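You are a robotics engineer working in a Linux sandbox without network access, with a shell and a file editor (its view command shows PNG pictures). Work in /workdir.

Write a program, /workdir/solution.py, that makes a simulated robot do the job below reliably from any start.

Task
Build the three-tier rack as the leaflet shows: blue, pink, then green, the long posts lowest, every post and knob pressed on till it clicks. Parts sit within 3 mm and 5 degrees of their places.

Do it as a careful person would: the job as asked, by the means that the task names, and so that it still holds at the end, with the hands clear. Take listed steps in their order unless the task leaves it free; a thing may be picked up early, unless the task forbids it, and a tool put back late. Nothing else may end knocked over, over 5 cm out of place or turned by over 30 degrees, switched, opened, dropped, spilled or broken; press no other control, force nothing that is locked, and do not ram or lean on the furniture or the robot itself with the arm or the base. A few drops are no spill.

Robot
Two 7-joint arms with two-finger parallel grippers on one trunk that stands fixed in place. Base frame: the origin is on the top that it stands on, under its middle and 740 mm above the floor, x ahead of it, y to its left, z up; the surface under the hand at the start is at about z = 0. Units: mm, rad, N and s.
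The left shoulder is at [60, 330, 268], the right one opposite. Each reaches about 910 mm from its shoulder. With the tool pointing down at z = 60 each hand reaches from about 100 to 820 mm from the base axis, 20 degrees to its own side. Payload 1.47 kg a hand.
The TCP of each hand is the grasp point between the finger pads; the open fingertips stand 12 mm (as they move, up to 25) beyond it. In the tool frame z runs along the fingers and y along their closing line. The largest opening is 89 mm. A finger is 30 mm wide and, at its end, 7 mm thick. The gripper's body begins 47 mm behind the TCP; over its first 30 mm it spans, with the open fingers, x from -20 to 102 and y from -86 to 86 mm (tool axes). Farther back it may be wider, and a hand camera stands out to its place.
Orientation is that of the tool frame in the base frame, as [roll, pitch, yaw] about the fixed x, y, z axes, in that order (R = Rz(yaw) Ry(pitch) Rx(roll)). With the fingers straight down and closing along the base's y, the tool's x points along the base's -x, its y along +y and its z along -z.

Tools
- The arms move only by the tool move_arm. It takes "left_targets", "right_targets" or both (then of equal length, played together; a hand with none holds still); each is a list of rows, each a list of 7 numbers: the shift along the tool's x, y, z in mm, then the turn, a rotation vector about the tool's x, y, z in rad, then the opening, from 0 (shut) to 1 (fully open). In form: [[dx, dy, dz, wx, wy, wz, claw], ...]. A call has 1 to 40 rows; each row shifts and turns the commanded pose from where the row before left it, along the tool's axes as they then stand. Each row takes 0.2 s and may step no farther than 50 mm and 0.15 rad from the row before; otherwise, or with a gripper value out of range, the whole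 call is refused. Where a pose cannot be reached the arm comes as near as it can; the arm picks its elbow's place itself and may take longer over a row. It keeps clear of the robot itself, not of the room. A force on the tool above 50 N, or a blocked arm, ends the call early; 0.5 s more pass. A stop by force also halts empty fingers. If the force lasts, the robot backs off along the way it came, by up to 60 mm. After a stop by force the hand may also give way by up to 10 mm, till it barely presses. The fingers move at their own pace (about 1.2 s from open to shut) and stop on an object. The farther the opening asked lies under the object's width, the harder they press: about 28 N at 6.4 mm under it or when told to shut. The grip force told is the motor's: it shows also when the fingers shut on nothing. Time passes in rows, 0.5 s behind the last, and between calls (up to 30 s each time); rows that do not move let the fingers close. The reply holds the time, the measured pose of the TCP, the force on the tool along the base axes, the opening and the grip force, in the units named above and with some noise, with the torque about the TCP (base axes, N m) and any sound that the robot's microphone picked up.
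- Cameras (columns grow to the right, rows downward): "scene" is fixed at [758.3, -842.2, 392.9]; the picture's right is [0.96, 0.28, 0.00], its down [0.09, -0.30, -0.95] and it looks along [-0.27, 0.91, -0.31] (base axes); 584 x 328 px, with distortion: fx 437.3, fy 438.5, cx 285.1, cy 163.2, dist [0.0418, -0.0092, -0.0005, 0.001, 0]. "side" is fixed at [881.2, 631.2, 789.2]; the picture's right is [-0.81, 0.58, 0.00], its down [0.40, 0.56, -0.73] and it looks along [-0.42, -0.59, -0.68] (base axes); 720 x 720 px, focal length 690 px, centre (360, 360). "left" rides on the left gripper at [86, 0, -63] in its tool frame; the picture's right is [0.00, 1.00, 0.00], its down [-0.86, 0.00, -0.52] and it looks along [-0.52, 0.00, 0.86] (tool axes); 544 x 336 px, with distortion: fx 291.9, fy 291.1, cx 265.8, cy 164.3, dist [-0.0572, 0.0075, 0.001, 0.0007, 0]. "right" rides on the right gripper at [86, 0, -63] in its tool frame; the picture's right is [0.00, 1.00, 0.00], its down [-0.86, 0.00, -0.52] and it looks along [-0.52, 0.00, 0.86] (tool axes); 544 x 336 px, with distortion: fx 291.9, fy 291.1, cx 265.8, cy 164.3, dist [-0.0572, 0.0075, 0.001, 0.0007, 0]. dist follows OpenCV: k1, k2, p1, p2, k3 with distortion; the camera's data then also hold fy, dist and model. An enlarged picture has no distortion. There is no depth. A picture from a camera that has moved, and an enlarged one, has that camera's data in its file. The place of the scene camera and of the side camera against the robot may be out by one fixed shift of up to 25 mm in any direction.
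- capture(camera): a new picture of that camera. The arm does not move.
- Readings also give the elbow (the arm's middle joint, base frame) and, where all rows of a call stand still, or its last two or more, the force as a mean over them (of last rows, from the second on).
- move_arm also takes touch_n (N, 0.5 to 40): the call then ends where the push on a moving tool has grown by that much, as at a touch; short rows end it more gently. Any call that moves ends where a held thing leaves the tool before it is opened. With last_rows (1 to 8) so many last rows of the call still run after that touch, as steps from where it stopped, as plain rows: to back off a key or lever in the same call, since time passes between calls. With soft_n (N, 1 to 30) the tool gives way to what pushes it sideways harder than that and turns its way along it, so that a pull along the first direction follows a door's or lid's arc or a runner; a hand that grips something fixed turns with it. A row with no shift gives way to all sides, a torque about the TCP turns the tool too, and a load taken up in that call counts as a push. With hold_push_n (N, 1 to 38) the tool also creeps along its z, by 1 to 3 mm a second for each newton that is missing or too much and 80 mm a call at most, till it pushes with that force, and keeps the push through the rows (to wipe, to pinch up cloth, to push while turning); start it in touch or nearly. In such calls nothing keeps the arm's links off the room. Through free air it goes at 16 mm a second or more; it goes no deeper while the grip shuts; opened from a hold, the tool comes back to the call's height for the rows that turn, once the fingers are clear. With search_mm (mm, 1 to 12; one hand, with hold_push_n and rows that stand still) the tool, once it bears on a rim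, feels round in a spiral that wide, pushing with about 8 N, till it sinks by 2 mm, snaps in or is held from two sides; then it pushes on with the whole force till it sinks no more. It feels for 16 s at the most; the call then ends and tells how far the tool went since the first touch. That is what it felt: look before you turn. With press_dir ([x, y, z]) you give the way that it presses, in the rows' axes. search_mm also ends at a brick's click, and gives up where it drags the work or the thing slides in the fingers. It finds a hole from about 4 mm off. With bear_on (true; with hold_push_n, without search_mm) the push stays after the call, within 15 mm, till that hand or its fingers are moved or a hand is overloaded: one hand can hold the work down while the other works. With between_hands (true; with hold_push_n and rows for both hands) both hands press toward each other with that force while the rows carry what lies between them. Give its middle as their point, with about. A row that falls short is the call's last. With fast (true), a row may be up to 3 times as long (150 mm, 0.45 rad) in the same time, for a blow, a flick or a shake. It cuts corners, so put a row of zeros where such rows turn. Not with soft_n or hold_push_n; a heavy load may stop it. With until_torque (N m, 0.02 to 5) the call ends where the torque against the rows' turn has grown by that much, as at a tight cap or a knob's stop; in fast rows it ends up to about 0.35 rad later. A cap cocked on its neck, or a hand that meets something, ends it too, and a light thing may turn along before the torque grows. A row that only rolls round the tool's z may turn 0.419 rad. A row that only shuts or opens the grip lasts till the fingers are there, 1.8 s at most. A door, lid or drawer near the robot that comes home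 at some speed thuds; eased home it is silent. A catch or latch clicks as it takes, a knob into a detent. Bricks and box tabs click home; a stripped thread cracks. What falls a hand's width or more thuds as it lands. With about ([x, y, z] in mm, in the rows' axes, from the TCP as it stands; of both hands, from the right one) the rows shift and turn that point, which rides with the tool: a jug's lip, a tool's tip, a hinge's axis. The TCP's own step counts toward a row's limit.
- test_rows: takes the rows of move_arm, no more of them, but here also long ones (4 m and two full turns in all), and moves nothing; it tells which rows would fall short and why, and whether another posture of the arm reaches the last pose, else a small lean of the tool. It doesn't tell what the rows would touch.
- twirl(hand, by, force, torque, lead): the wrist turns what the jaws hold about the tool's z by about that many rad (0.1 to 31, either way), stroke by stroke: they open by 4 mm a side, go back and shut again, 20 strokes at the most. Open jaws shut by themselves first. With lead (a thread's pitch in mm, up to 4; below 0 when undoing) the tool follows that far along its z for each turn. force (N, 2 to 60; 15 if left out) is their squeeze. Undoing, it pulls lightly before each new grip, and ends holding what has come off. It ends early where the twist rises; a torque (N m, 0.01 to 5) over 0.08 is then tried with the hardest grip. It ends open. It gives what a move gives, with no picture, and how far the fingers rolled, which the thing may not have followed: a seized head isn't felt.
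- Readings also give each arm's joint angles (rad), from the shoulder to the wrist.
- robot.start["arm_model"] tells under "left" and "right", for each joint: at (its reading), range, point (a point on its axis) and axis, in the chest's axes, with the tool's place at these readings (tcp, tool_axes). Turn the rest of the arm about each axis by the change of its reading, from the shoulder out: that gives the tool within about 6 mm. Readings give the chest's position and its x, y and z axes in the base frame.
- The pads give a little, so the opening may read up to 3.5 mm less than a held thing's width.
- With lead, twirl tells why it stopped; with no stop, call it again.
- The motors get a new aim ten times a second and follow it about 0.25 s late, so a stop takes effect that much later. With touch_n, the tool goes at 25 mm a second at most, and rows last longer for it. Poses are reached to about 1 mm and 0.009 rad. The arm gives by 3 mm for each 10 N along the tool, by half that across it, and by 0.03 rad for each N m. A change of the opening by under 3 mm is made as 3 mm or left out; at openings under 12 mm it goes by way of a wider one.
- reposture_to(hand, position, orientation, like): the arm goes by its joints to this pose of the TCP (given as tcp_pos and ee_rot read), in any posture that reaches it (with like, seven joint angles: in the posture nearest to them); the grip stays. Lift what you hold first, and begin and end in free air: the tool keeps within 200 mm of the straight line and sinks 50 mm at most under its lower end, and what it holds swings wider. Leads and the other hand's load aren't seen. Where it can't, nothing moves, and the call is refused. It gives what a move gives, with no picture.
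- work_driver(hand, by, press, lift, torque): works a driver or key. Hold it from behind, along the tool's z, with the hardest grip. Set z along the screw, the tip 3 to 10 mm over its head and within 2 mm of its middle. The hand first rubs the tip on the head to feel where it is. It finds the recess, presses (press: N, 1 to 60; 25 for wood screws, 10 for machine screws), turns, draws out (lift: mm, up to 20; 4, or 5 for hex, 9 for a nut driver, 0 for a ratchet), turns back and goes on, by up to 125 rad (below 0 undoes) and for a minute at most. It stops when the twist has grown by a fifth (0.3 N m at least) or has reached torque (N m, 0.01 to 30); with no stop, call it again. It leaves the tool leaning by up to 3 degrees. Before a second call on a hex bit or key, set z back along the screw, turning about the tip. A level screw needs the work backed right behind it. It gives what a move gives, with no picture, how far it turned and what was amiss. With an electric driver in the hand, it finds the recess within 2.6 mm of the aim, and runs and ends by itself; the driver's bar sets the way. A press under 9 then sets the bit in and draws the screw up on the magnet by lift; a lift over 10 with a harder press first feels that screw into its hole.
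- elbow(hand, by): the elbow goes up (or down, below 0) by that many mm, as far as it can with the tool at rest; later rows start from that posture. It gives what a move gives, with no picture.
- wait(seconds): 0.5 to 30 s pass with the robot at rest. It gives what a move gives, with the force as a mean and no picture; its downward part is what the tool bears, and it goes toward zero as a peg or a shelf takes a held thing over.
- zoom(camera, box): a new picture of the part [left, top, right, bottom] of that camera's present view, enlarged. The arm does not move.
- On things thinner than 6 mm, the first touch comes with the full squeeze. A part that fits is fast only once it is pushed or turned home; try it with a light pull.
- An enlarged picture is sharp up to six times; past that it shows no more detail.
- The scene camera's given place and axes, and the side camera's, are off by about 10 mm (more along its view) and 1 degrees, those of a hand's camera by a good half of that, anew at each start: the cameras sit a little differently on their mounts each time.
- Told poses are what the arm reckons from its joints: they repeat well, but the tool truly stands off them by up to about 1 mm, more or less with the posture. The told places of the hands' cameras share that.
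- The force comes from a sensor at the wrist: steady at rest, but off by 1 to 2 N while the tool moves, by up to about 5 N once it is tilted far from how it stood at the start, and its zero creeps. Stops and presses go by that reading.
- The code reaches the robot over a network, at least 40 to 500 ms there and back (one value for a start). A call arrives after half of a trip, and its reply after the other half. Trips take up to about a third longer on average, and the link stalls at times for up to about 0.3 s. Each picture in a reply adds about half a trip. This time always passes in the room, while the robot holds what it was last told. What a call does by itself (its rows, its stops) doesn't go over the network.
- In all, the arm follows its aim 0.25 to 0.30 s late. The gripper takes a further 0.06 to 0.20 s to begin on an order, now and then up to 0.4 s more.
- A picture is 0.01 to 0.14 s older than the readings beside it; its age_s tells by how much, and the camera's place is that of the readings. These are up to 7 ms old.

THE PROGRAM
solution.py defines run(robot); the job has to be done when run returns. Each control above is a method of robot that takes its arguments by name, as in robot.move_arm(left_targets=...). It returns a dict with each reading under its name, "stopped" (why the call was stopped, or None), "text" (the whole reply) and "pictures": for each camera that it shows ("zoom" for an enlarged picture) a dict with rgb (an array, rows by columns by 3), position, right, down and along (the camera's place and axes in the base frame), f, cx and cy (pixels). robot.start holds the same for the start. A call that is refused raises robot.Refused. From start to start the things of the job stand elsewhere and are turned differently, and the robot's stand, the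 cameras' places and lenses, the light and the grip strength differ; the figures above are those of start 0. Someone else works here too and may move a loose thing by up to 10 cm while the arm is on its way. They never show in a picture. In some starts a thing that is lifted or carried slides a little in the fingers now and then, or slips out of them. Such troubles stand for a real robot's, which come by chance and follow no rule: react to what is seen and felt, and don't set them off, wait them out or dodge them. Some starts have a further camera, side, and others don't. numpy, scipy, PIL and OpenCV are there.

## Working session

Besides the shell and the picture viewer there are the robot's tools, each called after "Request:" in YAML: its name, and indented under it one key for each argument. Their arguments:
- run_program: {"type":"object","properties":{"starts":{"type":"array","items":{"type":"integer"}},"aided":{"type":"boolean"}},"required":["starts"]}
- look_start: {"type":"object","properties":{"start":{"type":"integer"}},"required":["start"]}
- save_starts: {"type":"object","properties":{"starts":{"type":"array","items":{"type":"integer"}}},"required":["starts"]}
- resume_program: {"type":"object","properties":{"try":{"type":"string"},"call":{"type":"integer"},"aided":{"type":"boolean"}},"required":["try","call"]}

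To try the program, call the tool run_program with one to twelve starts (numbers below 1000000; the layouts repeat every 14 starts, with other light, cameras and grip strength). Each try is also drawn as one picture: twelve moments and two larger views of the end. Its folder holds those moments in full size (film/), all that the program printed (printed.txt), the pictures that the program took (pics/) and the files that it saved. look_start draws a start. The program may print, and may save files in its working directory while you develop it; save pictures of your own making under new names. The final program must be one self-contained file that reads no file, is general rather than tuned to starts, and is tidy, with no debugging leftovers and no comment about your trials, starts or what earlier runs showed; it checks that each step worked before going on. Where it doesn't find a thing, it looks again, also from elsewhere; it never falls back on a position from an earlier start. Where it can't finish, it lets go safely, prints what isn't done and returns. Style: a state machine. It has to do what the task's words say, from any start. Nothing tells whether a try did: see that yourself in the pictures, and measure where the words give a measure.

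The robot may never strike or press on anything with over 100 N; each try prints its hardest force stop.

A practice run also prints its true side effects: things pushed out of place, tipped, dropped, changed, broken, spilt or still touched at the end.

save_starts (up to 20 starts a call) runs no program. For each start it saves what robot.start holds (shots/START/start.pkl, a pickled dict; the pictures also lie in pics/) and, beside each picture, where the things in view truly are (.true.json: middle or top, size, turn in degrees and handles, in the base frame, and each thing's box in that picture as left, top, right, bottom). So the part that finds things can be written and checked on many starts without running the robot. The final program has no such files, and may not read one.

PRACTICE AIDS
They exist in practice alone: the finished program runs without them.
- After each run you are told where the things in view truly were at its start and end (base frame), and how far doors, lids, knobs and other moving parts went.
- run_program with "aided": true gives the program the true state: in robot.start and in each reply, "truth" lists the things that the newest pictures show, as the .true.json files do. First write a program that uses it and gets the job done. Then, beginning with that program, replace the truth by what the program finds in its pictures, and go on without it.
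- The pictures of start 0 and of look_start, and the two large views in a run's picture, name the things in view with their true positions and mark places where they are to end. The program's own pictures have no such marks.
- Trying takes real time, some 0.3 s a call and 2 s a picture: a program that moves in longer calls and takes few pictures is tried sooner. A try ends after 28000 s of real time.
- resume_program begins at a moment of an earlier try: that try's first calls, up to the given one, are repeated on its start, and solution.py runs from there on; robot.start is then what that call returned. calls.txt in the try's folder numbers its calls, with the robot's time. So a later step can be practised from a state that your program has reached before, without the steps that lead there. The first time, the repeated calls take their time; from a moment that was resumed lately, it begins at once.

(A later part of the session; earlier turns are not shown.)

```bash
cd /workdir && ls && wc -l src/* && cat src/1_geometry.py src/2_vision.py
```

```text
__pycache__
build.py
chk.py
dev.py
devsol.py
ed.py
fv.py
inhand.py
kin.py
lg.py
mont.py
off.py
old
pics
pk.py
rack.py
runs
shots
solution.py
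src
start0
stock.py
t1.py
t2.py
t3.py
t4.py
t5.py
t6.py
t7.py
t8.py
t9.py
v
xlib.py
  305 src/1_geometry.py
  243 src/2_vision.py
  160 src/3_finding.py
  238 src/4_arms.py
  147 src/5_planning.py
  492 src/6_machine.py
 1585 total
"""Builds the three-tier rack with two arms, guided by the hand cameras and the wrist forces.

The file has five parts: shapes, vision, arms, grasp planning and the state machine.
Lengths are in mm, angles in rad, forces in N. A pose is a 4 x 4 matrix in the base frame.
"""
from dataclasses import dataclass, replace
from enum import Enum, auto
from functools import cached_property, lru_cache
from itertools import product

import cv2
import numpy as np
from numpy.linalg import inv, norm
from scipy.optimize import least_squares
from scipy.spatial.distance import cdist
from scipy.spatial.transform import Rotation

# ---------------------------------------------------------------------------------- shapes

UP = np.array([0.0, 0.0, 1.0])
BOARD = 12.0                  # thickness of the kit board
RADIUS = 9.5                  # of posts and knobs
STUD = 10.0                   # height of a stud
BOSS = 26.0                   # height of a tier's corner boss
WALL = 22.0                   # height of a tier's wall
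FLOOR = 3.0                   # thickness of a tier's floor
HALF_X, HALF_Y = 92.0, 57.0   # from a tier's middle to its studs
CORNERS = [(HALF_X, HALF_Y), (-HALF_X, HALF_Y), (-HALF_X, -HALF_Y), (HALF_X, -HALF_Y)]
LEAFLET_WIDTH, LEAFLET_HEIGHT, LEAFLET_LEAN = 420.0, 300.0, 0.47
TIERS = ("blue", "pink", "green")
FITTINGS = ("long post", "short post", "knob")      # what is pressed onto each tier
LENGTH = {"long post": 70.0, "short post": 50.0, "knob": 22.0}      # without the stud


def pose(shift=(0, 0, 0), turn=(0, 0, 0)):
    matrix = np.eye(4)
    matrix[:3, :3] = Rotation.from_rotvec(np.array(turn, float)).as_matrix()
    matrix[:3, 3] = shift
    return matrix


def frame(x_axis, z_axis, origin):
    matrix = np.eye(4)
    matrix[:3] = np.c_[x_axis, np.cross(z_axis, x_axis), z_axis, origin]
    return matrix


def carry(matrix, points):
    return np.asarray(points, float) @ matrix[:3, :3].T + matrix[:3, 3]


def turn_of(matrix):
    return Rotation.from_matrix(matrix[:3, :3]).as_rotvec()


def swing(start, end):
    """The smallest turn that takes one unit vector to another."""
    axis = np.cross(start, end)
    return axis * np.arctan2(norm(axis), np.dot(start, end)) / max(norm(axis), 1e-12)


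def raised(matrix, height):
    return pose(height * UP) @ matrix


def wrap(angle):
    return (angle + np.pi) % (2 * np.pi) - np.pi


def gap(balls, others):
    """The least distance between two sets of balls, each given as rows of (centre, radius)."""
    return (cdist(balls[:, :3], others[:, :3]) - balls[:, 3:] - others[:, 3]).min(initial=np.inf)


class Lathe:
    """A convex body of revolution about an upright axis. Its profile lists (radius, height);
    the rings named in `creases` show as edges even where they are no part of the silhouette."""

    def __init__(self, profile, creases=(), foot=(0, 0, 0)):
        self.profile, self.creases = np.array(profile, float), creases
        self.foot = np.array(foot, float)
        self.radius = self.profile[:, 0].max()
        self.low, self.high = self.profile[0, 1], self.profile[-1, 1]

    def at(self, shift):
        return Lathe(self.profile, self.creases, self.foot + shift)

    def outline(self, eye, step):
        """Rows of (point, tangent) along the edges that are seen from the eye."""
        eye = eye - self.foot
        knots = np.vstack([(0, self.low), self.profile, (0, self.high)])
        runs = np.diff(knots, axis=0)
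        away, bearing = np.hypot(*eye[:2]) + 1e-9, np.arctan2(eye[1], eye[0])
        rows = []
        for i, (r, h) in enumerate(self.profile):
            a = np.linspace(-np.pi, np.pi, int(2 * np.pi * r / step), endpoint=False)
            below, above = (dh * (away * np.cos(a) - r) > dr * (eye[2] - h)
                            for dr, dh in runs[i:i + 2])
            a = a[below | above if i in self.creases else below ^ above] + bearing
            rows.append(np.c_[r * np.cos(a), r * np.sin(a), h + 0 * a,
                              -np.sin(a), np.cos(a), 0 * a])
            dr, dh = run = runs[i + 1]
            graze = (r + dr * (eye[2] - h) / dh) / away if dh > step else 1
            if abs(graze) < 1:
                count = int(norm(run) / step)
                line = (r, h) + np.outer((np.arange(count) + 0.5) / count, run)
                for a in (bearing + np.arccos(graze), bearing - np.arccos(graze)):
                    plane = np.array([[np.cos(a), np.sin(a), 0], UP])
                    rows.append(np.c_[line @ plane, np.tile(run @ plane / norm(run), (count, 1))])
        return np.vstack(rows) + np.r_[self.foot, 0, 0, 0]

    def hides(self, points, eye, margin):
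        start, ray = points - self.foot, eye - points + 1e-9
        a, b = (ray[:, :2] ** 2).sum(1), (start[:, :2] * ray[:, :2]).sum(1)
        square = b * b - a * ((start[:, :2] ** 2).sum(1) - (self.radius + margin) ** 2)
        root = np.sqrt(np.maximum(square, 0))
        ends = (np.array([[self.low - margin], [self.high + margin]]) - start[:, 2]) / ray[:, 2]
        enter = np.maximum((-b - root) / a, ends.min(0)).clip(0)
        return enter < np.minimum((root - b) / a, ends.max(0))

    def balls(self):
        """Rows of (centre, radius) of spheres that together stand in for the body."""
        inset = min(0.7 * self.radius, (self.high - self.low) / 2)
        heights = np.linspace(self.low + inset, self.high - inset,
                              int((self.high - self.low) / 6) + 1)
        return np.c_[self.foot + np.outer(heights, UP), self.radius + 0 * heights]


class Box:
    """A block along the axes. Only a block that is `edged` adds its long edges to outlines."""

    def __init__(self, corner, opposite, edged=False):
        self.low, self.high = np.minimum(corner, opposite) * 1.0, np.maximum(corner, opposite) * 1.0
        self.edged = edged

    def at(self, shift):
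        return Box(self.low + shift, self.high + shift, self.edged)

    def outline(self, eye, step):
        rows = [np.empty((0, 6))]
        if self.edged:
            along = int(np.argmax(self.high - self.low))
            across = 1 - along
            ends, facing = (self.low, self.high), (eye < self.low, eye > self.high)
            places = np.arange(self.low[along], self.high[along], 4 * step)
            for side, top in product((0, 1), repeat=2):
                if facing[side][across] != facing[top][2]:
                    line = np.zeros((len(places), 6))
                    line[:, along], line[:, 3 + along] = places, 1
                    line[:, across], line[:, 2] = ends[side][across], ends[top][2]
                    rows.append(line)
        return np.vstack(rows)

    def hides(self, points, eye, margin):
        ray = eye - points + 1e-9
        near, far = (self.low - margin - points) / ray, (self.high + margin - points) / ray
        return np.minimum(near, far).max(1).clip(0) < np.maximum(near, far).min(1)

    def distance(self, centres, radii):
        outside = np.maximum(self.low - centres, centres - self.high).clip(0)
        return (norm(outside, axis=1) - radii).min(initial=np.inf)

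    def balls(self):
        size = self.high - self.low
        radius = size.min() / 2
        spans = [np.linspace(low + radius, high - radius, int(np.ceil(length / (5 + radius))) + 1)
                 for low, high, length in zip(self.low, self.high, size - 2 * radius)]
        return np.array(list(product(*spans, [radius])))


class Shape:
    """A rigid thing made of lathes and boxes."""

    def __init__(self, solids):
        self.solids = list(solids)

    def outline(self, eye, step):
        pieces = [solid.outline(eye, step) for solid in self.solids]
        owner = np.repeat(np.arange(len(pieces)), [len(piece) for piece in pieces])
        rows = np.vstack(pieces)
        for i, solid in enumerate(self.solids):
            seen = (owner == i) | ~solid.hides(rows[:, :3], eye, 0.5)
            rows, owner = rows[seen], owner[seen]
        return rows

    @cached_property
    def balls(self):
        return np.vstack([solid.balls() for solid in self.solids])

    @cached_property
    def bounds(self):
        centres, radii = self.balls[:, :3], self.balls[:, 3:]
        return Box((centres - radii).min(0), (centres + radii).max(0))


def pillar(radius, height):
    """A post or a boss: a socket below, a stud on top."""
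    return [Lathe([(5.6, 0), (radius - 0.7, 0), (radius, 0.7), (radius, height - 0.7),
                   (radius - 0.7, height)], creases=(0,)),
            Lathe([(5, height), (5, height + STUD - 1.5), (3.8, height + STUD)])]


def tier_shape():
    solids = [solid.at((x, y, 0)) for x, y in CORNERS for solid in pillar(10.5, BOSS)]
    for x, y in CORNERS[::2]:
        solids.append(Box((-x, y - 1.5, 0), (x, y + 1.5, WALL), edged=True))
        solids.append(Box((x - 1.5, -y, 0), (x + 1.5, y, WALL), edged=True))
    return Shape(solids + [Box((-HALF_X, -HALF_Y, 0), (HALF_X, HALF_Y, FLOOR))])


SHAPES = {
    **dict.fromkeys(TIERS, tier_shape()),
    "long post": Shape(pillar(RADIUS, LENGTH["long post"])),
    "short post": Shape(pillar(RADIUS, LENGTH["short post"])),
    "knob": Shape([Lathe([(5.6, 0), (8.8, 0), (RADIUS, 0.7), (RADIUS, 17), (5.5, 22)], (0,))]),
    "peg": Shape([Lathe([(4.3, 0), (4.3, 8), (3.5, 9)])]),
}


def storey(level):
    """How high the foot of a tier stands above the foot of the rack."""
    return sum(BOSS + LENGTH[name] for name in FITTINGS[:level])


def seat_of(level, corner):
    return np.array([*CORNERS[corner], storey(level) + BOSS])


@lru_cache(maxsize=None)
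def rack_shape(level, corners, lowest=0):
    """The rack up to the tier of that level, with fittings on the given corners of that tier."""
    solids = []
    for each in range(lowest, level + 1):
        solids += [solid.at(storey(each) * UP) for solid in SHAPES[TIERS[each]].solids]
        solids += [solid.at(seat_of(each, corner)) for solid in SHAPES[FITTINGS[each]].solids
                   for corner in (corners if each == level else range(4))]
    return Shape(solids)


def fingertip(opening):
    """How far the fingertips stand beyond the TCP."""
    return np.interp(opening, [0, 19, 40, 65, 89], [24.1, 25, 23.5, 19.5, 12])


@lru_cache(maxsize=None)
def gripper_shape(opening):
    """Pads, fingers and knuckles, then linkage, body, plug and wrist."""
    tip, half = fingertip(opening), opening / 2
    boxes = []
    for side in (1, -1):
        boxes += [Box((-16, side * half, tip - 41), (16, side * (half + 6.5), tip)),
                  Box((-10, side * half, tip - 41), (10, side * (half + 13), tip - 10)),
                  Box((-11, side * half, tip - 62), (11, side * (half + 28), tip - 38))]
    return Shape(boxes + [Box((-12, -52 - 0.8 * half, -62), (12, 52 + 0.8 * half, -34)),
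                          Box((-25, -50, -145), (37, 50, -45)),
                          Box((-54, -22, -122), (-20, 22, -78)),
                          Box((-46, -46, -330), (46, 46, -145))])


CAMERA_BOXES = [Box((68, -14, -102), (103, 14, -45)), Box((30, -14, -115), (85, 14, -70))]


@dataclass(frozen=True, eq=False)
class Body:
    """A thing at a pose. Its origin is the middle of its foot, its z runs up its axis."""
    name: str
    pose: np.ndarray
    shape: Shape

    @classmethod
    def of(cls, name, place):
        return cls(name, place, SHAPES[name])

    @property
    def foot(self):
        return self.pose[:3, 3]

    @property
    def axis(self):
        return self.pose[:3, 2]

    @cached_property
    def balls(self):
        return np.c_[carry(self.pose, self.shape.balls[:, :3]), self.shape.balls[:, 3]]

    @property
    def middle(self):
        return (self.balls[:, :3].min(0) + self.balls[:, :3].max(0)) / 2

    def at(self, place):
        return replace(self, pose=place)

    def hides(self, points, eye, margin=1.5):
        back = inv(self.pose)
        points, eye = carry(back, points), carry(back, eye)
        hidden = self.shape.bounds.hides(points, eye, margin)
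        if hidden.any():
            near = points[hidden]
            hidden[hidden] = np.any([s.hides(near, eye, margin) for s in self.shape.solids], axis=0)
        return hidden


def balls_of(bodies):
    return np.vstack([np.empty((0, 4))] + [body.balls for body in bodies])


# ---------------------------------------------------------------------------------- vision

HUES = {"blue": (203, 30, 0.22), "pink": (342, 24, 0.22), "green": (130, 45, 0.15),
        "brown": (33, 15, 0.24)}       # middle and half width in degrees, least saturation
DIRECTIONS = 12                        # edge directions told apart in a coarse search


class View:
    """An undistorted picture of a hand camera."""

    def __init__(self, picture, mount, opening):
        self.rgb = np.asarray(picture["rgb"])
        self.size = np.array(self.rgb.shape[1::-1])
        self.focal = picture["f"]
        self.centre = np.array([picture["cx"], picture["cy"]]) - 0.5
        self.told, self.mount, self.opening = camera_pose(picture), mount, round(opening)
        self.depths = {}
        self.correct(np.zeros(6))

    def correct(self, error, bias=(0, 0, 0)):
        """Allows for the camera's shift and turn on its mount, and for the arm's own offset."""
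        self.camera = pose(bias) @ self.told @ pose(error[:3], error[3:])
        self.tool = pose(bias) @ self.told @ inv(self.mount)
        self.gripper = Body("gripper", self.tool, gripper_shape(self.opening))
        return self

    @property
    def eye(self):
        return self.camera[:3, 3]

    def project(self, points):
        """The pixels of points, and the pixels per mm there."""
        local = (points - self.eye) @ self.camera[:3, :3]
        scale = self.focal / np.maximum(local[..., 2], 1e-3)
        return local[..., :2] * scale[..., None] + self.centre, scale

    def sees(self, points, others=(), margin=1.5):
        pixels, _ = self.project(points)
        seen = ((pixels > 3) & (pixels < self.size - 4)).all(1)
        for body in (self.gripper, *others):
            seen[seen] = ~body.hides(points[seen], self.eye, margin)
        return seen

    @cached_property
    def smooth(self):
        return cv2.GaussianBlur(self.rgb.astype(np.float32), (0, 0), 0.8)

    @cached_property
    def hsv(self):
        """Hue, saturation and value, with the colour cast of the black board taken out."""
        value = self.smooth.max(2)
        low, high = np.percentile(value, [12, 30])
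        cast = np.median(self.smooth[(value >= low) & (value <= high)], axis=0) + 1
        return cv2.split(cv2.cvtColor(self.smooth * (cast.mean() / cast), cv2.COLOR_RGB2HSV))

    def mask(self, colour):
        hue, saturation, value = self.hsv
        if colour == "black":
            return value < 1.5 * np.percentile(value, 25)
        if colour == "white":
            ground = cv2.morphologyEx(value, cv2.MORPH_OPEN, np.ones((31, 31), np.uint8))
            return (saturation < 0.2) & (value > ground + 28)
        middle, width, least = HUES[colour]
        return (abs((hue - middle + 180) % 360 - 180) < width) & (saturation > least) & (value > 50)

    def is_pale(self, point):
        column, row = np.rint(self.project(point)[0]).astype(int)
        _, saturation, value = self.hsv
        return saturation[row, column] < 0.22 and value[row, column] > 90

    def depth_in(self, colour, points):
        """How many mm inside a patch of that colour the points appear; negative outside."""
        if colour not in self.depths:
            mask = self.mask(colour).astype(np.uint8)
            inside, outside = (cv2.distanceTransform(m, cv2.DIST_L2, 5) for m in (mask, 1 - mask))
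            self.depths[colour] = np.pad((inside - outside)[1:-1, 1:-1].clip(-999, 999), 1,
                                         constant_values=-999)
        pixels, scale = self.project(points)
        column, row = np.clip(np.rint(pixels), 0, self.size - 1).astype(int).T
        return self.depths[colour][row, column] / scale

    def trace(self, body, others):
        """The visible outline of a body: points, their pixels, picture normals and scales."""
        _, scale = self.project(body.middle)
        rows = body.shape.outline(carry(inv(body.pose), self.eye), np.clip(2 / scale, 0.8, 2))
        points = carry(body.pose, rows[:, :3])
        seen = self.sees(points, others)
        points, tangents = points[seen], rows[seen, 3:] @ body.pose[:3, :3].T
        pixels, scale = self.project(points)
        normals = (self.project(points + 0.1 * tangents)[0] - pixels)[:, ::-1] * (1, -1)
        return points, pixels, normals / (norm(normals, axis=1, keepdims=True) + 1e-12), scale

    def edges(self, pixels, normals, reach):
        """The offset along each normal to the edge nearby, and that edge's strength."""
        steps = np.arange(-np.ceil(reach) - 2, np.ceil(reach) + 2.1, 0.5)
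        across = pixels[:, None] + steps[:, None] * normals[:, None]
        along = (normals[:, ::-1] * (1, -1))[:, None]
        profile = np.mean([cv2.remap(self.smooth, (across + k * along).astype(np.float32), None,
                                     cv2.INTER_LINEAR, borderMode=cv2.BORDER_REPLICATE)
                           for k in (-1.5, 0, 1.5)], axis=0)
        slope, steps = norm(profile[:, 4:] - profile[:, :-4], axis=2) / 2, steps[3:-3]
        before, here, after = slope[:, :-2], slope[:, 1:-1], slope[:, 2:]
        peaks = np.where((here >= before) & (here > after), here, 0)
        best = np.argmax(np.sqrt(peaks) * np.exp(-0.5 * (steps / reach) ** 2), axis=1)
        before, here, after, peaks = (a[np.arange(len(best)), best]
                                      for a in (before, here, after, peaks))
        bend = np.minimum(before - 2 * here + after, -1e-6)
        return steps[best] + np.clip(0.25 * (before - after) / bend, -0.25, 0.25), peaks

    def edge_maps(self, blur):
        """For each edge direction, how clearly every pixel lies on such an edge (0 to 1)."""
        picture = cv2.GaussianBlur(self.smooth, (0, 0), blur) * (blur / 8)
        dx, dy = cv2.Sobel(picture, -1, 1, 0), cv2.Sobel(picture, -1, 0, 1)
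        xx, xy, yy = (dx * dx).sum(2), (dx * dy).sum(2), (dy * dy).sum(2)
        maps = []
        for angle in np.arange(DIRECTIONS) * np.pi / DIRECTIONS:
            c, s = float(np.cos(angle)), float(np.sin(angle))
            across = (c * c * xx + 2 * c * s * xy + s * s * yy).clip(0)
            strength = (np.sqrt(across) - np.sqrt((xx + yy - across).clip(0))).clip(0)
            maps.append(strength / (strength + 15))
        return np.array(maps)


def camera_pose(picture):
    axes = np.c_[picture["right"], picture["down"], picture["along"]]
    return pose(picture["position"], turn_of(axes))


@dataclass
class Match:
    """Outline points, each with the pixel and the normal of the edge found for it."""
    view: View
    points: np.ndarray
    pixels: np.ndarray
    normals: np.ndarray
    noise: np.ndarray
    tried: int

    def errors(self, motion):
        """How far the moved points lie from their edges, in units of the noise."""
        pixels, _ = self.view.project(carry(motion, self.points))
        return ((pixels - self.pixels) * self.normals).sum(1) / self.noise


def match(view, body, others, reach):
    """Pairs the body's outline with the picture's edges within `reach` mm."""
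    points, pixels, normals, scale = view.trace(body, others)
    if len(points) < 12:
        return None
    offset, strength = view.edges(pixels, normals, max(1.8, reach * np.median(scale)))
    good = strength > 4
    return Match(view, points[good], (pixels + offset[:, None] * normals)[good], normals[good],
                 np.hypot(0.4, 0.15 * scale[good]), len(points))


def sweep(views, body, others, pivot, ranges):
    """Tries a grid of shifts and turns about the pivot; gives the motion that fits best."""
    spans = [np.arange(-round(half / step), round(half / step) + 1) * step
             for half, step in (ranges.get(i, (0, 1)) for i in range(6))]
    shifts = np.array(list(product(*spans[:3])), float)
    turns = [pose(turn=turn) for turn in product(*spans[3:])]
    scores = np.tile(-1e-6 * norm(shifts, axis=1), (len(turns), 1))
    for view in views:
        points, _, normals, scale = view.trace(body, others)
        if len(points) < 12:
            continue
        maps = view.edge_maps(float(np.clip(0.6 * np.median(scale), 0.8, 3)))
        stride = len(points) // 200 + 1
        bins = np.rint(np.arctan2(*normals[::stride].T[::-1]) * DIRECTIONS / np.pi).astype(int)
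        for score, turn in zip(scores, turns):
            turned = carry(pivot @ turn @ inv(pivot), points[::stride])
            pixels, _ = view.project(turned + (shifts @ pivot[:3, :3].T)[:, None])
            pixels = np.clip(np.rint(pixels), 0, view.size - 1).astype(int)
            score += maps[bins % DIRECTIONS, pixels[..., 1], pixels[..., 0]].sum(1)
    turn, shift = np.unravel_index(scores.argmax(), scores.shape)
    return pose(shifts[shift]) @ turns[turn]


def align(views, body, spread, ranges=None, others=(), pivot=None):
    """Fits a body to the edges in the views.

    `spread` tells how far it may be out in each shift and turn of the pivot's axes (the base's
    axes at its middle, if none is given). `ranges` maps some of these six to (half range, step)
    for a coarse search. Gives the fitted body and the share of its outline that was found.
    """
    pivot = pose(body.middle) if pivot is None else pivot
    local = inv(pivot) @ body.pose
    motion = sweep(views, body, others, pivot, ranges) if ranges else np.eye(4)
    stiffness = np.diag(1 / np.square(spread))
    support = 0.0
    for reach, slack in ((2.0, 4), (1.2, 2.5), (0.7, 1.5), (0.7, 1.5)):
        here = pivot @ motion
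        matches = [m for view in views if (m := match(view, body.at(here @ local), others, reach))]
        if not matches:
            return body, 0.0
        nudges = [here @ pose(d[:3], d[3:]) @ inv(here) for d in 1e-4 * np.eye(7, 6, -1)]
        errors, *nudged = (np.concatenate([m.errors(nudge) for m in matches]) for nudge in nudges)
        slopes = (nudged - errors).T / 1e-4
        gone, step = np.r_[motion[:3, 3], turn_of(motion)], np.zeros(6)
        for _ in range(6):
            weighted = 0.1 * slopes.T / (1 + ((errors + slopes @ step) / slack) ** 2) ** 2
            step = -np.linalg.solve(weighted @ slopes + stiffness,
                                    weighted @ errors + stiffness @ gone)
        motion = motion @ pose(step[:3], step[3:])
        support = np.sum(abs(errors + slopes @ step) < 2) / sum(m.tried for m in matches)
    return body.at(pivot @ motion @ local), support


def calibrate(views, tier):
    """Finds a camera's error from its views of one tier that lies on the board.

    Gives that error, the tier, and the share of its outline that was found.
    """
    seen = []
    for view in views:
        found, support = align([view], tier, (15, 15, 10, 0.02, 0.02, 0.05),
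                               {0: (21, 1.5), 1: (21, 1.5), 2: (9, 4.5), 5: (0.04, 0.02)})
        if support > 0.5:
            seen.append((view, found))
    if len(seen) < len(views) - 1:
        return np.zeros(6), tier, 0.0
    views, fits = zip(*seen)
    spread = np.array([8, 8, 8, 0.02, 0.02, 0.02, 20, 20, 0.2, 0.002, 0.002, 0.1])

    def adopt(x):
        x = x * spread
        for view in views:
            view.correct(x[:6])
        return tier.at(tier.pose @ pose(x[6:9], x[9:]))

    def errors(x, pairs):
        place = adopt(x).pose
        return np.concatenate([3 * x] + [m.errors(place @ inv(fit.pose)) for m, fit in pairs])

    x = np.zeros(len(spread))
    for reach in (0.7, 1.0, 0.7):
        pairs = [(m, fit) for view, fit in zip(views, fits) if (m := match(view, fit, (), reach))]
        result = least_squares(errors, x, loss="soft_l1", args=(pairs,))
        x = result.x
        fits = [adopt(x)] * len(views)
    return (x * spread)[:6], fits[0], np.sum(abs(result.fun) < 2) / sum(m.tried for m, _ in pairs)
```

```bash
cd /workdir && cat src/3_finding.py src/4_arms.py
```

```text
def plane_grid(step, height):
    """Points over the whole working area at one height, as rows by columns by 3."""
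    x, y = np.meshgrid(np.arange(130, 700, step), np.arange(-680, 680, step), indexing="ij")
    return np.dstack([x, y, np.full(x.shape, height)]).astype(float)


def shortfall(views, colour, points, radius, others=(), snug=False):
    """How many mm a ball at each point sticks out of that colour's patches, 10 at the most, as a
    mean over the views. With `snug`, a patch much wider than the ball counts against it too."""
    flat = points.reshape(-1, 3)
    outs = [radius - view.depth_in(colour, flat) for view in views]
    hopeful = np.flatnonzero(sum(out < 5 for out in outs) > 1)
    total, count = np.zeros(len(flat)), np.zeros(len(flat))
    for view, out in zip(views, outs):
        seen = hopeful[view.sees(flat[hopeful], others, margin=4)]
        total[seen] += np.maximum(out[seen], snug * (-4 - out[seen])).clip(0, 10)
        count[seen] += 1
    return np.where(count > 1, total / count.clip(1), 10).reshape(points.shape[:-1])


def nearest(views, body, count, others=()):
    """The views that show the body best."""
    def merit(view):
        return view.sees(body.balls[:, :3], others).mean() / norm(view.eye - body.middle)
    return sorted(views, key=merit)[-count:]


def tier_guesses(views, name, height):
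    """The places where a patch of the tier's colour has a tier's size, best first."""
    step = 4.0
    grid = plane_grid(step, height + WALL / 2)
    cover = 1 - (shortfall(views, name, grid, 2.0) / 5).clip(0, 1)
    x, y = np.mgrid[-36:37, -36:37] * step
    yaws, scores = np.arange(0, np.pi, np.pi / 60), []
    for yaw in yaws:
        beyond = np.maximum(abs(x * np.cos(yaw) + y * np.sin(yaw)) - HALF_X,
                            abs(y * np.cos(yaw) - x * np.sin(yaw)) - HALF_Y)
        inside, ring = beyond < 3, (beyond >= 3) & (beyond < 24)
        scores.append(cv2.filter2D(cover, -1, inside / inside.sum() - 0.6 * ring / ring.sum()))
    best, turn = np.max(scores, axis=0), np.argmax(scores, axis=0)
    while best.max() > 0.4:
        cell = np.unravel_index(best.argmax(), best.shape)
        yield Body.of(name, pose((*grid[cell][:2], height), yaws[turn[cell]] * UP))
        best[norm(grid - grid[cell], axis=2) < 120] = 0


def find_tier(views, name, height, others=(), count=3):
    """The tier of that colour whose foot is at about that height, or None."""
    for guess in tier_guesses(views, name, height):
        tier, support = align(nearest(views, guess, count, others), guess,
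                              (20, 20, 5, 0.1, 0.1, 0.2),
                              {0: (16, 2), 1: (16, 2), 2: (6, 6), 5: (0.125, 0.025)}, others)
        if support > 0.55:
            return tier
    return None


def find_leaflet(views):
    """The wide white sheet that leans back behind the board, found by its lower edge; or None."""
    step = 4.0
    grid = plane_grid(step, 4.0)
    cover = 1.0 * (shortfall(views, "white", grid, 0.0) < 4)
    edge = np.outer([1] * 10 + [-2] * 5, np.ones(int(LEAFLET_WIDTH / step)))
    scores = cv2.filter2D(cover, -1, edge / edge.clip(0).sum(), anchor=(edge.shape[1] // 2, 10))
    if scores.max() < 0.3:
        return None
    foot = grid[np.unravel_index(scores.argmax(), scores.shape)]
    slab = Box((-20, -LEAFLET_WIDTH / 2 - 12, -10), (4, LEAFLET_WIDTH / 2 + 12, LEAFLET_HEIGHT))
    return Body("leaflet", pose(foot, (0, -LEAFLET_LEAN, 0)), Shape([slab]))


def resting(name, middle, axis):
    """A post or knob with the middle of its body at a point."""
    return Body.of(name, pose(middle, swing(UP, axis + 1e-9)) @ pose(-LENGTH[name] / 2 * UP))


def body_middle(part):
    return carry(part.pose, LENGTH[part.name] / 2 * UP)


def fit_part(views, part, others=(), roam=4.0, sink=0.5):
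    """Fits a loose post or knob near where it is thought to be, whichever way round it lies."""
    axes = [part.axis]
    if abs(part.axis[2]) < 0.7:
        axes.append(-part.axis)
    fits = []
    for axis in axes:
        guess = resting(part.name, body_middle(part), axis)
        ranges = {0: (roam, 1), 1: (roam, 1), 5: (0.18 * (abs(axis[2]) < 0.7), 0.06)}
        fits.append(align(views, guess, (6, 6, sink, 0.03 * sink, 0.03 * sink, 0.3), ranges, others))
    return max(fits, key=lambda fit: fit[1])


def part_guesses(views, floors, others):
    """Rows of (merit, kind, middle, axis) for posts and knobs that fit into the white patches."""
    step = 2.0
    rows = [np.empty((0, 8))]
    for floor in floors:
        grid = plane_grid(step, floor + RADIUS)
        lying = {radius: shortfall(views, "white", grid, radius, others, snug=True)
                 for radius in (RADIUS, STUD / 2)}
        cells = np.argwhere(lying[RADIUS] < 6)
        seeds = grid[tuple(cells.T)]
        for (kind, name), turn in product(enumerate(FITTINGS), range(33)):
            length = LENGTH[name]
            beads = [(s, RADIUS) for s in np.linspace(0, length - 2 * RADIUS, int(length / 12) + 1)]
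            beads += [(length - RADIUS + STUD / 2, STUD / 2)] * (name != "knob")
            if turn == 0:
                axis = UP
                misses = [shortfall(views, "white", seeds + s * UP, radius, others, snug=True)
                          for s, radius in beads]
            elif name != "knob":
                axis = np.array([np.cos(turn * np.pi / 16), np.sin(turn * np.pi / 16), 0])
                misses = [lying[radius][tuple((np.rint(cells + s * axis[:2] / step).astype(int)
                                               % grid.shape[:2]).T)] for s, radius in beads]
            else:
                continue
            merit = (3.5 - np.sqrt(np.mean(np.square(misses), axis=0))) * length
            middles = seeds + (length / 2 - RADIUS) * axis
            rows.append(np.c_[merit, 0 * merit + kind, middles, 0 * middles + axis][merit > 0])
    return np.vstack(rows)


def find_parts(views, floors, others):
    """The posts and knobs that stand or lie on any of the floors, the surest first."""
    guesses, found = part_guesses(views, floors, others), {}
    for _ in range(50):
        if not len(guesses):
            break
        row = guesses[guesses[:, 0].argmax()]
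        guess = resting(FITTINGS[int(row[1])], row[2:5], row[5:])
        known = [*others, *found]
        spent = (guesses[:, 1] == row[1]) & (norm(guesses[:, 2:5] - row[2:5], axis=1) < 9)
        if gap(guess.balls, balls_of(known)) > -8:
            part, support = fit_part(nearest(views, guess, 4, known), guess, known, sink=3.0)
            if support > 0.6 and gap(part.balls, balls_of(found)) > -5:
                found[part] = support
                spent |= cdist(guesses[:, 2:4], part.balls[:, :2]).min(1) < 14
        guesses = guesses[~spent]
    return sorted(found, key=found.get, reverse=True)


def find_pegs(views, others):
    """The brown pegs that stand on the board."""
    seeds = plane_grid(2.0, BOARD + 6).reshape(-1, 3)
    misses = shortfall(views, "brown", seeds, 6.0, others, snug=True)
    pegs = []
    while misses.min() < 4.5:
        seed = seeds[misses.argmin()]
        pegs.append(Body.of("peg", pose((*seed[:2], BOARD))))
        misses[norm(seeds - seed, axis=1) < 15] = np.inf
    return pegs


def bare_spots(views, others):
    """Points of the board around which nothing but board is seen."""
    spots = plane_grid(12.0, BOARD).reshape(-1, 3)
    return spots[shortfall(views, "black", spots, 36.0, others) < 3]


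# ------------------------------------------------------------------------------------ arms

WIDEST = 89.0                 # opening of the gripper
CAMERA_SLANT = 0.544          # between the camera's and the tool's axis
UPPER_ARM, FOREARM, WRIST_OFFSET, HAND = 298.0, 351.0, 76.0, 247.0
ELBOW_ROOM = 105.0            # how far an elbow may swing behind its shoulder


class Trouble(Exception):
    """A step did not work out."""


def hanging(point, yaw, tilt=(0, 0, 0)):
    """The tool pointing down, its camera toward the yaw, then tilted."""
    return pose(point, tilt) @ pose(turn=yaw * UP) @ pose(turn=(np.pi, 0, 0))


def yaw_and_tilt(tool):
    tilt = swing(-UP, tool[:3, 2])
    heading = carry(pose(turn=-tilt), tool[:3, 0])
    return np.arctan2(heading[1], heading[0]), tilt


class Link:
    """The robot, its latest readings and the number of clicks that it has heard."""

    def __init__(self, robot):
        self.robot, self.reading, self.clicks = robot, robot.start, 0

    def act(self, control, **arguments):
        try:
            reply = getattr(self.robot, control)(**arguments)
        except self.robot.Refused as refusal:
            raise Trouble(f"{control} was refused: {refusal}") from refusal
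        if "left_tcp_pos" in reply:
            self.reading = reply
        self.clicks += any(sound in str(reply.get("heard")) for sound in ("snap", "click"))
        return reply


class Arm:
    """One arm with its gripper and its camera. `aim` follows the commanded pose; `load` is the
    thing in the fingers, with its pose in the tool's frame."""

    def __init__(self, link, side):
        self.link, self.side = link, side
        self.sign = 1 if side == "left" else -1
        start = link.robot.start
        self.shoulder = np.add(start["arm_model"][side]["point"][0], start["chest position"])
        self.camera_error, self.bias = np.zeros(6), np.zeros(3)
        self.aim, self.claw, self.load = self.tool, 1.0, None
        self.lens = link.act("capture", camera=side)["pictures"][side]
        self.mounts = [inv(self.tool) @ camera_pose(self.lens)]
        self.home = hanging((470, 470 * self.sign, 320), 0)

    def read(self, name):
        return np.array(self.link.reading[f"{self.side}_{name}"], float)

    @property
    def tool(self):
        turn = Rotation.from_euler("xyz", self.read("ee_rot")).as_rotvec()
        return pose(self.read("tcp_pos") + self.bias, turn)

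    @property
    def force(self):
        return self.read("wrist_force")

    @property
    def width(self):
        return float(self.read("grip_width"))

    @property
    def mount(self):
        """The camera's told pose in the tool's frame."""
        mean = np.mean(self.mounts, axis=0)
        return pose(mean[:3, 3], turn_of(mean))

    @property
    def gripper(self):
        return Body("gripper", self.tool, gripper_shape(round(self.width)))

    @property
    def carried(self):
        return self.load.at(self.tool @ self.load.pose)

    def bearing(self, tool):
        x, y, _ = tool[:3, 3] - self.shoulder
        return np.arctan2(y, x)

    def twist(self, tool):
        """About how far the last joint stands from the middle of its range at this pose."""
        return wrap(yaw_and_tilt(tool)[0] - self.bearing(tool))

    def has_room(self, tool):
        """Whether the arm is neither stretched out nor folded far back at this pose."""
        axis = tool[:3, 2]
        wrist = tool[:3, 3] - HAND * axis - self.shoulder
        outward = wrist - axis * (wrist @ axis)
        wrist -= WRIST_OFFSET * outward / norm(outward)
        span = norm(wrist)
        bend = (UPPER_ARM ** 2 + span ** 2 - FOREARM ** 2) / (2 * UPPER_ARM * span)
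        rise = np.arcsin(wrist[2] / span) + np.arccos(np.clip(bend, -1, 1))
        return 140 < span < 0.97 * (UPPER_ARM + FOREARM) and UPPER_ARM * np.cos(rise) > -ELBOW_ROOM

    def unfolded(self, tool):
        """The pose, moved away from the shoulder if the elbow needs that."""
        bearing = self.bearing(tool)
        options = (pose((out * np.cos(bearing), out * np.sin(bearing), 0)) @ tool
                   for out in range(0, 150, 3))
        return next(filter(self.has_room, options), tool)

    def line(self, start, end, stride=40.0):
        """Poses along a straight way that begins and ends gently and never winds the wrist up."""
        ends = np.array([np.r_[tool[:3, 3], self.bearing(tool) + self.twist(tool),
                               yaw_and_tilt(tool)[1]] for tool in (start, end)])
        joint = self.sign * self.read("joint angles")[6]
        for row, tool in zip(ends, (start, end)):
            if norm(turn_of(inv(tool) @ self.aim)) < 0.01:
                row[3] += 2 * np.pi * round((joint - self.twist(tool)) / (2 * np.pi))
        way = ends[1] - ends[0]
        count = int(np.ceil(max(norm(way[:3]) / stride, np.hypot(way[3], norm(way[4:])) / 0.115)))
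        pace = np.r_[0.5, np.ones(count - 1), 0.5] if count > 1 else np.ones(count)
        return [hanging(p[:3], p[3], p[4:])
                for p in ends[0] + np.outer(pace.cumsum() / max(count, 1), way)]

    def rows(self, poses):
        steps = [inv(a) @ b for a, b in zip([self.aim] + poses, poses)]
        rows = [[*step[:3, 3].tolist(), *turn_of(step).tolist(), self.claw] for step in steps]
        return {f"{self.side}_targets": rows}

    def play(self, poses, **options):
        """Moves through the poses; tells whether something stopped the arm on the way."""
        for first in range(0, len(poses), 40):
            batch = poses[first:first + 40]
            stopped = self.link.act("move_arm", **self.rows(batch), **options)["stopped"]
            self.aim = self.tool if stopped else batch[-1]
            if self.load and not self.holds(self.load):
                name, self.load = self.load.name, None
                raise Trouble(f"the {name} slipped out of the {self.side} hand")
            if stopped:
                return stopped
        return None

    def follow(self, poses):
        """Moves through free air and makes sure that the tool has arrived."""
        goal = (poses or [self.aim])[-1]
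        for _ in range(3):
            if stopped := self.play(poses + [goal]):
                raise Trouble(f"the {self.side} arm was stopped: {stopped}")
            miss = inv(self.tool) @ goal
            if norm(miss[:3, 3]) < 4 and norm(turn_of(miss)) < 0.035:
                return
            self.rest()
            poses = self.line(self.aim, goal)
        raise Trouble(f"the {self.side} arm does not get to its goal")

    def go(self, goal, stride=40.0):
        self.follow(self.line(self.aim, goal, stride))

    def feel(self, goal, stride=5.0, force=5.0):
        """Moves slowly and without turning until a touch; gives the distance that is left."""
        way = goal[:3, 3] - self.aim[:3, 3]
        way /= norm(way)
        if not self.play(self.line(self.aim, goal, stride), touch_n=force):
            return 0.0
        left = (goal[:3, 3] - self.tool[:3, 3]) @ way
        self.aim = pose(-left * way) @ goal
        return left

    def rest(self):
        """Lets the arm settle in free air, where it stands at its commanded pose."""
        self.link.act("wait", seconds=0.5)
        self.aim = self.tool

    def grip(self, opening):
        self.claw = opening / WIDEST
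        self.play([self.aim])

    def holds(self, body):
        low, high = (1.2, 7.0) if body.name in TIERS else (2 * RADIUS - 4, 2 * RADIUS + 2.5)
        return low < self.width < high

    def take(self, body):
        self.grip(0)
        if not self.holds(body):
            raise Trouble(f"the {self.side} hand did not get hold of the {body.name}")
        self.load = body.at(inv(self.tool) @ body.pose)

    def release(self, opening):
        self.load = None
        self.grip(opening)

    def creep(self, place, heights):
        """Lowers the load through these heights above a pose, taking up the joints' play."""
        shift, spin = np.zeros(3), 0.0
        for height in heights:
            goal = pose(shift) @ raised(place, height) @ pose(turn=spin * UP) @ inv(self.load.pose)
            if stopped := self.play(self.line(self.aim, goal, 10.0) + [goal]):
                raise Trouble(f"the {self.side} arm was stopped: {stopped}")
            shift += 0.7 * (place[:3, 3] - self.carried.foot) * (1, 1, 0)
            spin += 0.7 * turn_of(inv(self.carried.pose) @ place)[2] * (self.load.name in TIERS)

    def press(self, limit, tare, clicks):
        """Pushes straight down, step by step, until a further click or the force limit. The arm
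        bends outward as it pushes, so each step also leans against that."""
        start, anchor = self.aim, self.tool[:3, 3]
        bearing = self.bearing(start)
        lean = np.array([-0.4 * np.cos(bearing), -0.4 * np.sin(bearing), -1])
        for _ in range(10):
            push = self.force - tare
            if self.link.clicks > clicks or push[2] > limit or anchor[2] - self.tool[2, 3] > 9:
                break
            drift = (self.tool[:3, 3] - anchor - 0.5 * push).clip(-2, 2) * (1, 1, 0)
            if self.play([pose(3.5 * lean - 0.7 * drift) @ self.aim] * 2):
                return
        eased = raised(start, self.tool[2, 3] - anchor[2] - 1.5)
        self.play(self.line(self.aim, eased, 8.0) + [eased])

    def viewpoint(self, point, yaw, slant, distance):
        """The tool's pose from which the camera looks at a point, slanted off the vertical."""
        tool = hanging(point, yaw) @ pose(turn=(0, CAMERA_SLANT - slant, 0))
        return tool @ pose(-carry(self.mount, distance * UP))

    def look(self, point=None, times=1.0):
        """A picture of the whole view, or an enlarged one around a point."""
        size = np.array(np.shape(self.lens["rgb"])[1::-1])
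        middle, half = size / 2, size / 2 / times
        if point is not None:
            error = pose(self.camera_error[:3], self.camera_error[3:])
            local = carry(inv(self.tool @ self.mount @ error), point)
            middle = self.lens["f"] * local[:2] / local[2] + (self.lens["cx"], self.lens["cy"])
        middle = np.clip(middle, half, size - half)
        box = np.rint(np.r_[middle - half, middle + half]).astype(int).tolist()
        picture = self.link.act("zoom", camera=self.side, box=box)["pictures"]["zoom"]
        self.mounts.append(inv(self.tool) @ pose(self.bias) @ camera_pose(picture))
        return View(picture, self.mount, self.width).correct(self.camera_error, self.bias)
```

```bash
cd /workdir && cat src/5_planning.py
```

```text
# -------------------------------------------------------------------------------- planning

PAD = 16.0                    # half the width of a finger pad
GRIP_DEPTH = 22.0             # how much of an upright post's body the pads cover
HOVER = 55.0                  # height above a grasp from which the hand looks once more
TWIST_LIMIT = 2.6             # of the last joint, from the middle of its range
ENOUGH, PLENTY = 5.0, 18.0    # clearances


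def clearance(tool, opening, balls, load=None):
    """The room that the hand and its load have. The fingers need a third of what the rest needs."""
    balls = balls[norm(balls[:, :3] - carry(tool, -90 * UP), axis=1) < 300]
    centres = carry(inv(tool), balls[:, :3])
    boxes = gripper_shape(round(opening)).solids + CAMERA_BOXES
    room = [box.distance(centres, balls[:, 3]) * (3 if box.high[2] > 0 else 1) for box in boxes]
    if load:
        room.append(load.shape.bounds.distance(carry(inv(load.pose), centres), balls[:, 3]))
    return min(room)


@dataclass
class Grasp:
    arm: Arm
    body: Body
    tool: np.ndarray
    opening: float
    merit: float


def pinch(tips, yaw, pitch):
    """The tool's pose with the middle between its closed fingertips at a point."""
    return hanging(tips, yaw) @ pose(turn=(0, pitch, 0)) @ pose(-fingertip(2 * RADIUS) * UP)


def is_upright(body):
    return body.axis[2] > 0.9


def holds_on(body, anywhere):
    """The ways to hold a thing, as (cost, tool pose). Unless it may be held anywhere, a lying part
    is taken by its socket end, which leaves the other end free for the other hand."""
    if body.name in TIERS:
        spots = [(abs(x) / 5, (x, y, 6), 0) for x in (0, -20, 20, -45, 45) for y in (HALF_Y, -HALF_Y)]
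        spots += [(12, (x, 0, 6), np.pi / 2) for x in (HALF_X, -HALF_X)]
        for (cost, tips, yaw), flip in product(spots, (0, np.pi)):
            yield cost, body.pose @ pinch(tips, yaw + flip, 0)
        return
    length = LENGTH[body.name]
    for pitch in (0, 0.18, -0.18, 0.35, -0.35):
        cost, dip = 25 * abs(pitch), 2.5 + PAD * np.sin(abs(pitch))
        if is_upright(body):
            tips = carry(body.pose, max(length - GRIP_DEPTH, dip, 5) * UP)
            for yaw in np.arange(24) * np.pi / 12:
                yield cost, pinch(tips, yaw, pitch)
        else:
            places = np.arange(-5, length + 6, 5) if anywhere else (0, 5, -5)
            for along, flip in product(places, (0, np.pi)):
                tips = carry(body.pose, along * UP) + (dip - RADIUS) * UP
                yield (cost + abs(along - anywhere * length / 2) / 8,
                       pinch(tips, np.arctan2(body.axis[1], body.axis[0]) + flip, pitch))


def working_yaw(arm):
    """The yaw at which the camera looks along the board, so that white parts stand out."""
    return -1.3 * arm.sign


def best_grasp(arms, body, obstacles, anywhere=False, near=None):
    """The roomiest and most natural grasp, or None. With `near`, one close to that tool pose."""
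    balls = balls_of(obstacles)
    options = []
    for arm, (cost, tool) in product(arms, holds_on(body, anywhere)):
        if abs(arm.twist(tool)) < TWIST_LIMIT and arm.has_room(tool):
            across = max(0, -arm.sign * tool[1, 3])
            liked = working_yaw(arm) if near is None else yaw_and_tilt(near)[0]
            turn = abs(wrap(yaw_and_tilt(tool)[0] - liked)) * (1 if near is None else 10)
            options.append((cost + turn + across / 10, arm, tool))
    best = None
    for cost, arm, tool in sorted(options, key=lambda option: option[0]):
        for spare, tight in ((15, 0), (9, 2), (5, 6)):
            if best and best.merit >= PLENTY - cost - tight:
                continue
            opening = (3 if body.name in TIERS else 2 * RADIUS) + spare
            room = PLENTY
            for height in (0, 25, 60, 110, 170):
                if room >= ENOUGH:
                    room = min(room, clearance(raised(tool, height), opening, balls))
            if room >= ENOUGH and (best is None or room - cost - tight > best.merit):
                best = Grasp(arm, body, tool, opening, room - cost - tight)
    return best


def route(arm, goal, obstacles):
    """The lowest way to the goal that keeps the hand and its load clear of everything."""
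    balls = balls_of(obstacles)
    opening = max(arm.width, arm.claw * WIDEST)

    def room(tool):
        return clearance(tool, opening, balls, arm.load)

    def level(tool, height):
        return raised(tool, max(0, height - tool[2, 3]))

    ends = [(tool[:3, 3], min(room(tool), PLENTY) - 4) for tool in (arm.aim, goal)]
    best, best_spare = None, -PLENTY
    for height in np.arange(min(arm.aim[2, 3], goal[2, 3]), 440, 20):
        stops = [arm.aim, level(arm.aim, height), level(goal, height), goal]
        poses = [arm.unfolded(tool) for a, b in zip(stops, stops[1:]) for tool in arm.line(a, b, 20)]
        spare = min((room(tool) - min(30, *(need + norm(tool[:2, 3] - point[:2]) / 3
                                            for point, need in ends)) for tool in poses), default=0)
        if spare > best_spare:
            best, best_spare = stops, spare
        if spare >= 0:
            break
    if best is None:
        raise Trouble(f"the {arm.side} arm has no clear way")
    return [arm.unfolded(tool) for a, b in zip(best, best[1:]) for tool in arm.line(a, b)] + [goal]


def upright_pose(arm, foot, yaw):
    """Where the load is when it stands upright on a point and the hand is turned to that yaw."""
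    load = hanging(foot, yaw) @ arm.load.pose
    return pose(foot, swing(load[:3, 2], UP)) @ pose(turn=turn_of(load))


def taking_pose(part):
    """The pose in which a hand takes a part over by its top end, its camera to the front."""
    forward = np.array([1.0, 0, 0]) - part.axis * part.axis[0]
    tips = carry(part.pose, (LENGTH[part.name] - GRIP_DEPTH) * UP)
    return frame(forward / norm(forward), -part.axis, tips + fingertip(2 * RADIUS) * part.axis)


def meeting_pose(giver, taker, rack, obstacles):
    """Where the giver holds its part out, top end up and toward the taker."""
    balls = balls_of(obstacles)
    axis, approach = np.sqrt(0.5) * np.array([[0, -giver.sign, 1], [0, -giver.sign, -1]])
    across = UP - giver.load.axis * giver.load.axis[2]
    in_hand = frame(across / norm(across), giver.load.axis, body_middle(giver.load))
    for z, y, x in product((140, 190, 240, 290), (250, 290, 200), (450, 500, 410)):
        tool = frame(approach, axis, (x, rack.foot[1] + giver.sign * y, z)) @ inv(in_hand)
        taking = taking_pose(giver.load.at(tool @ giver.load.pose))
        hands = ((giver, tool), (taker, taking), (taker, taking @ pose(-HOVER * UP)))
        if all(arm.has_room(hand) and clearance(hand, 40, balls) > 30 for arm, hand in hands):
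            return tool
    raise Trouble("there is no room to pass the part from hand to hand")
```

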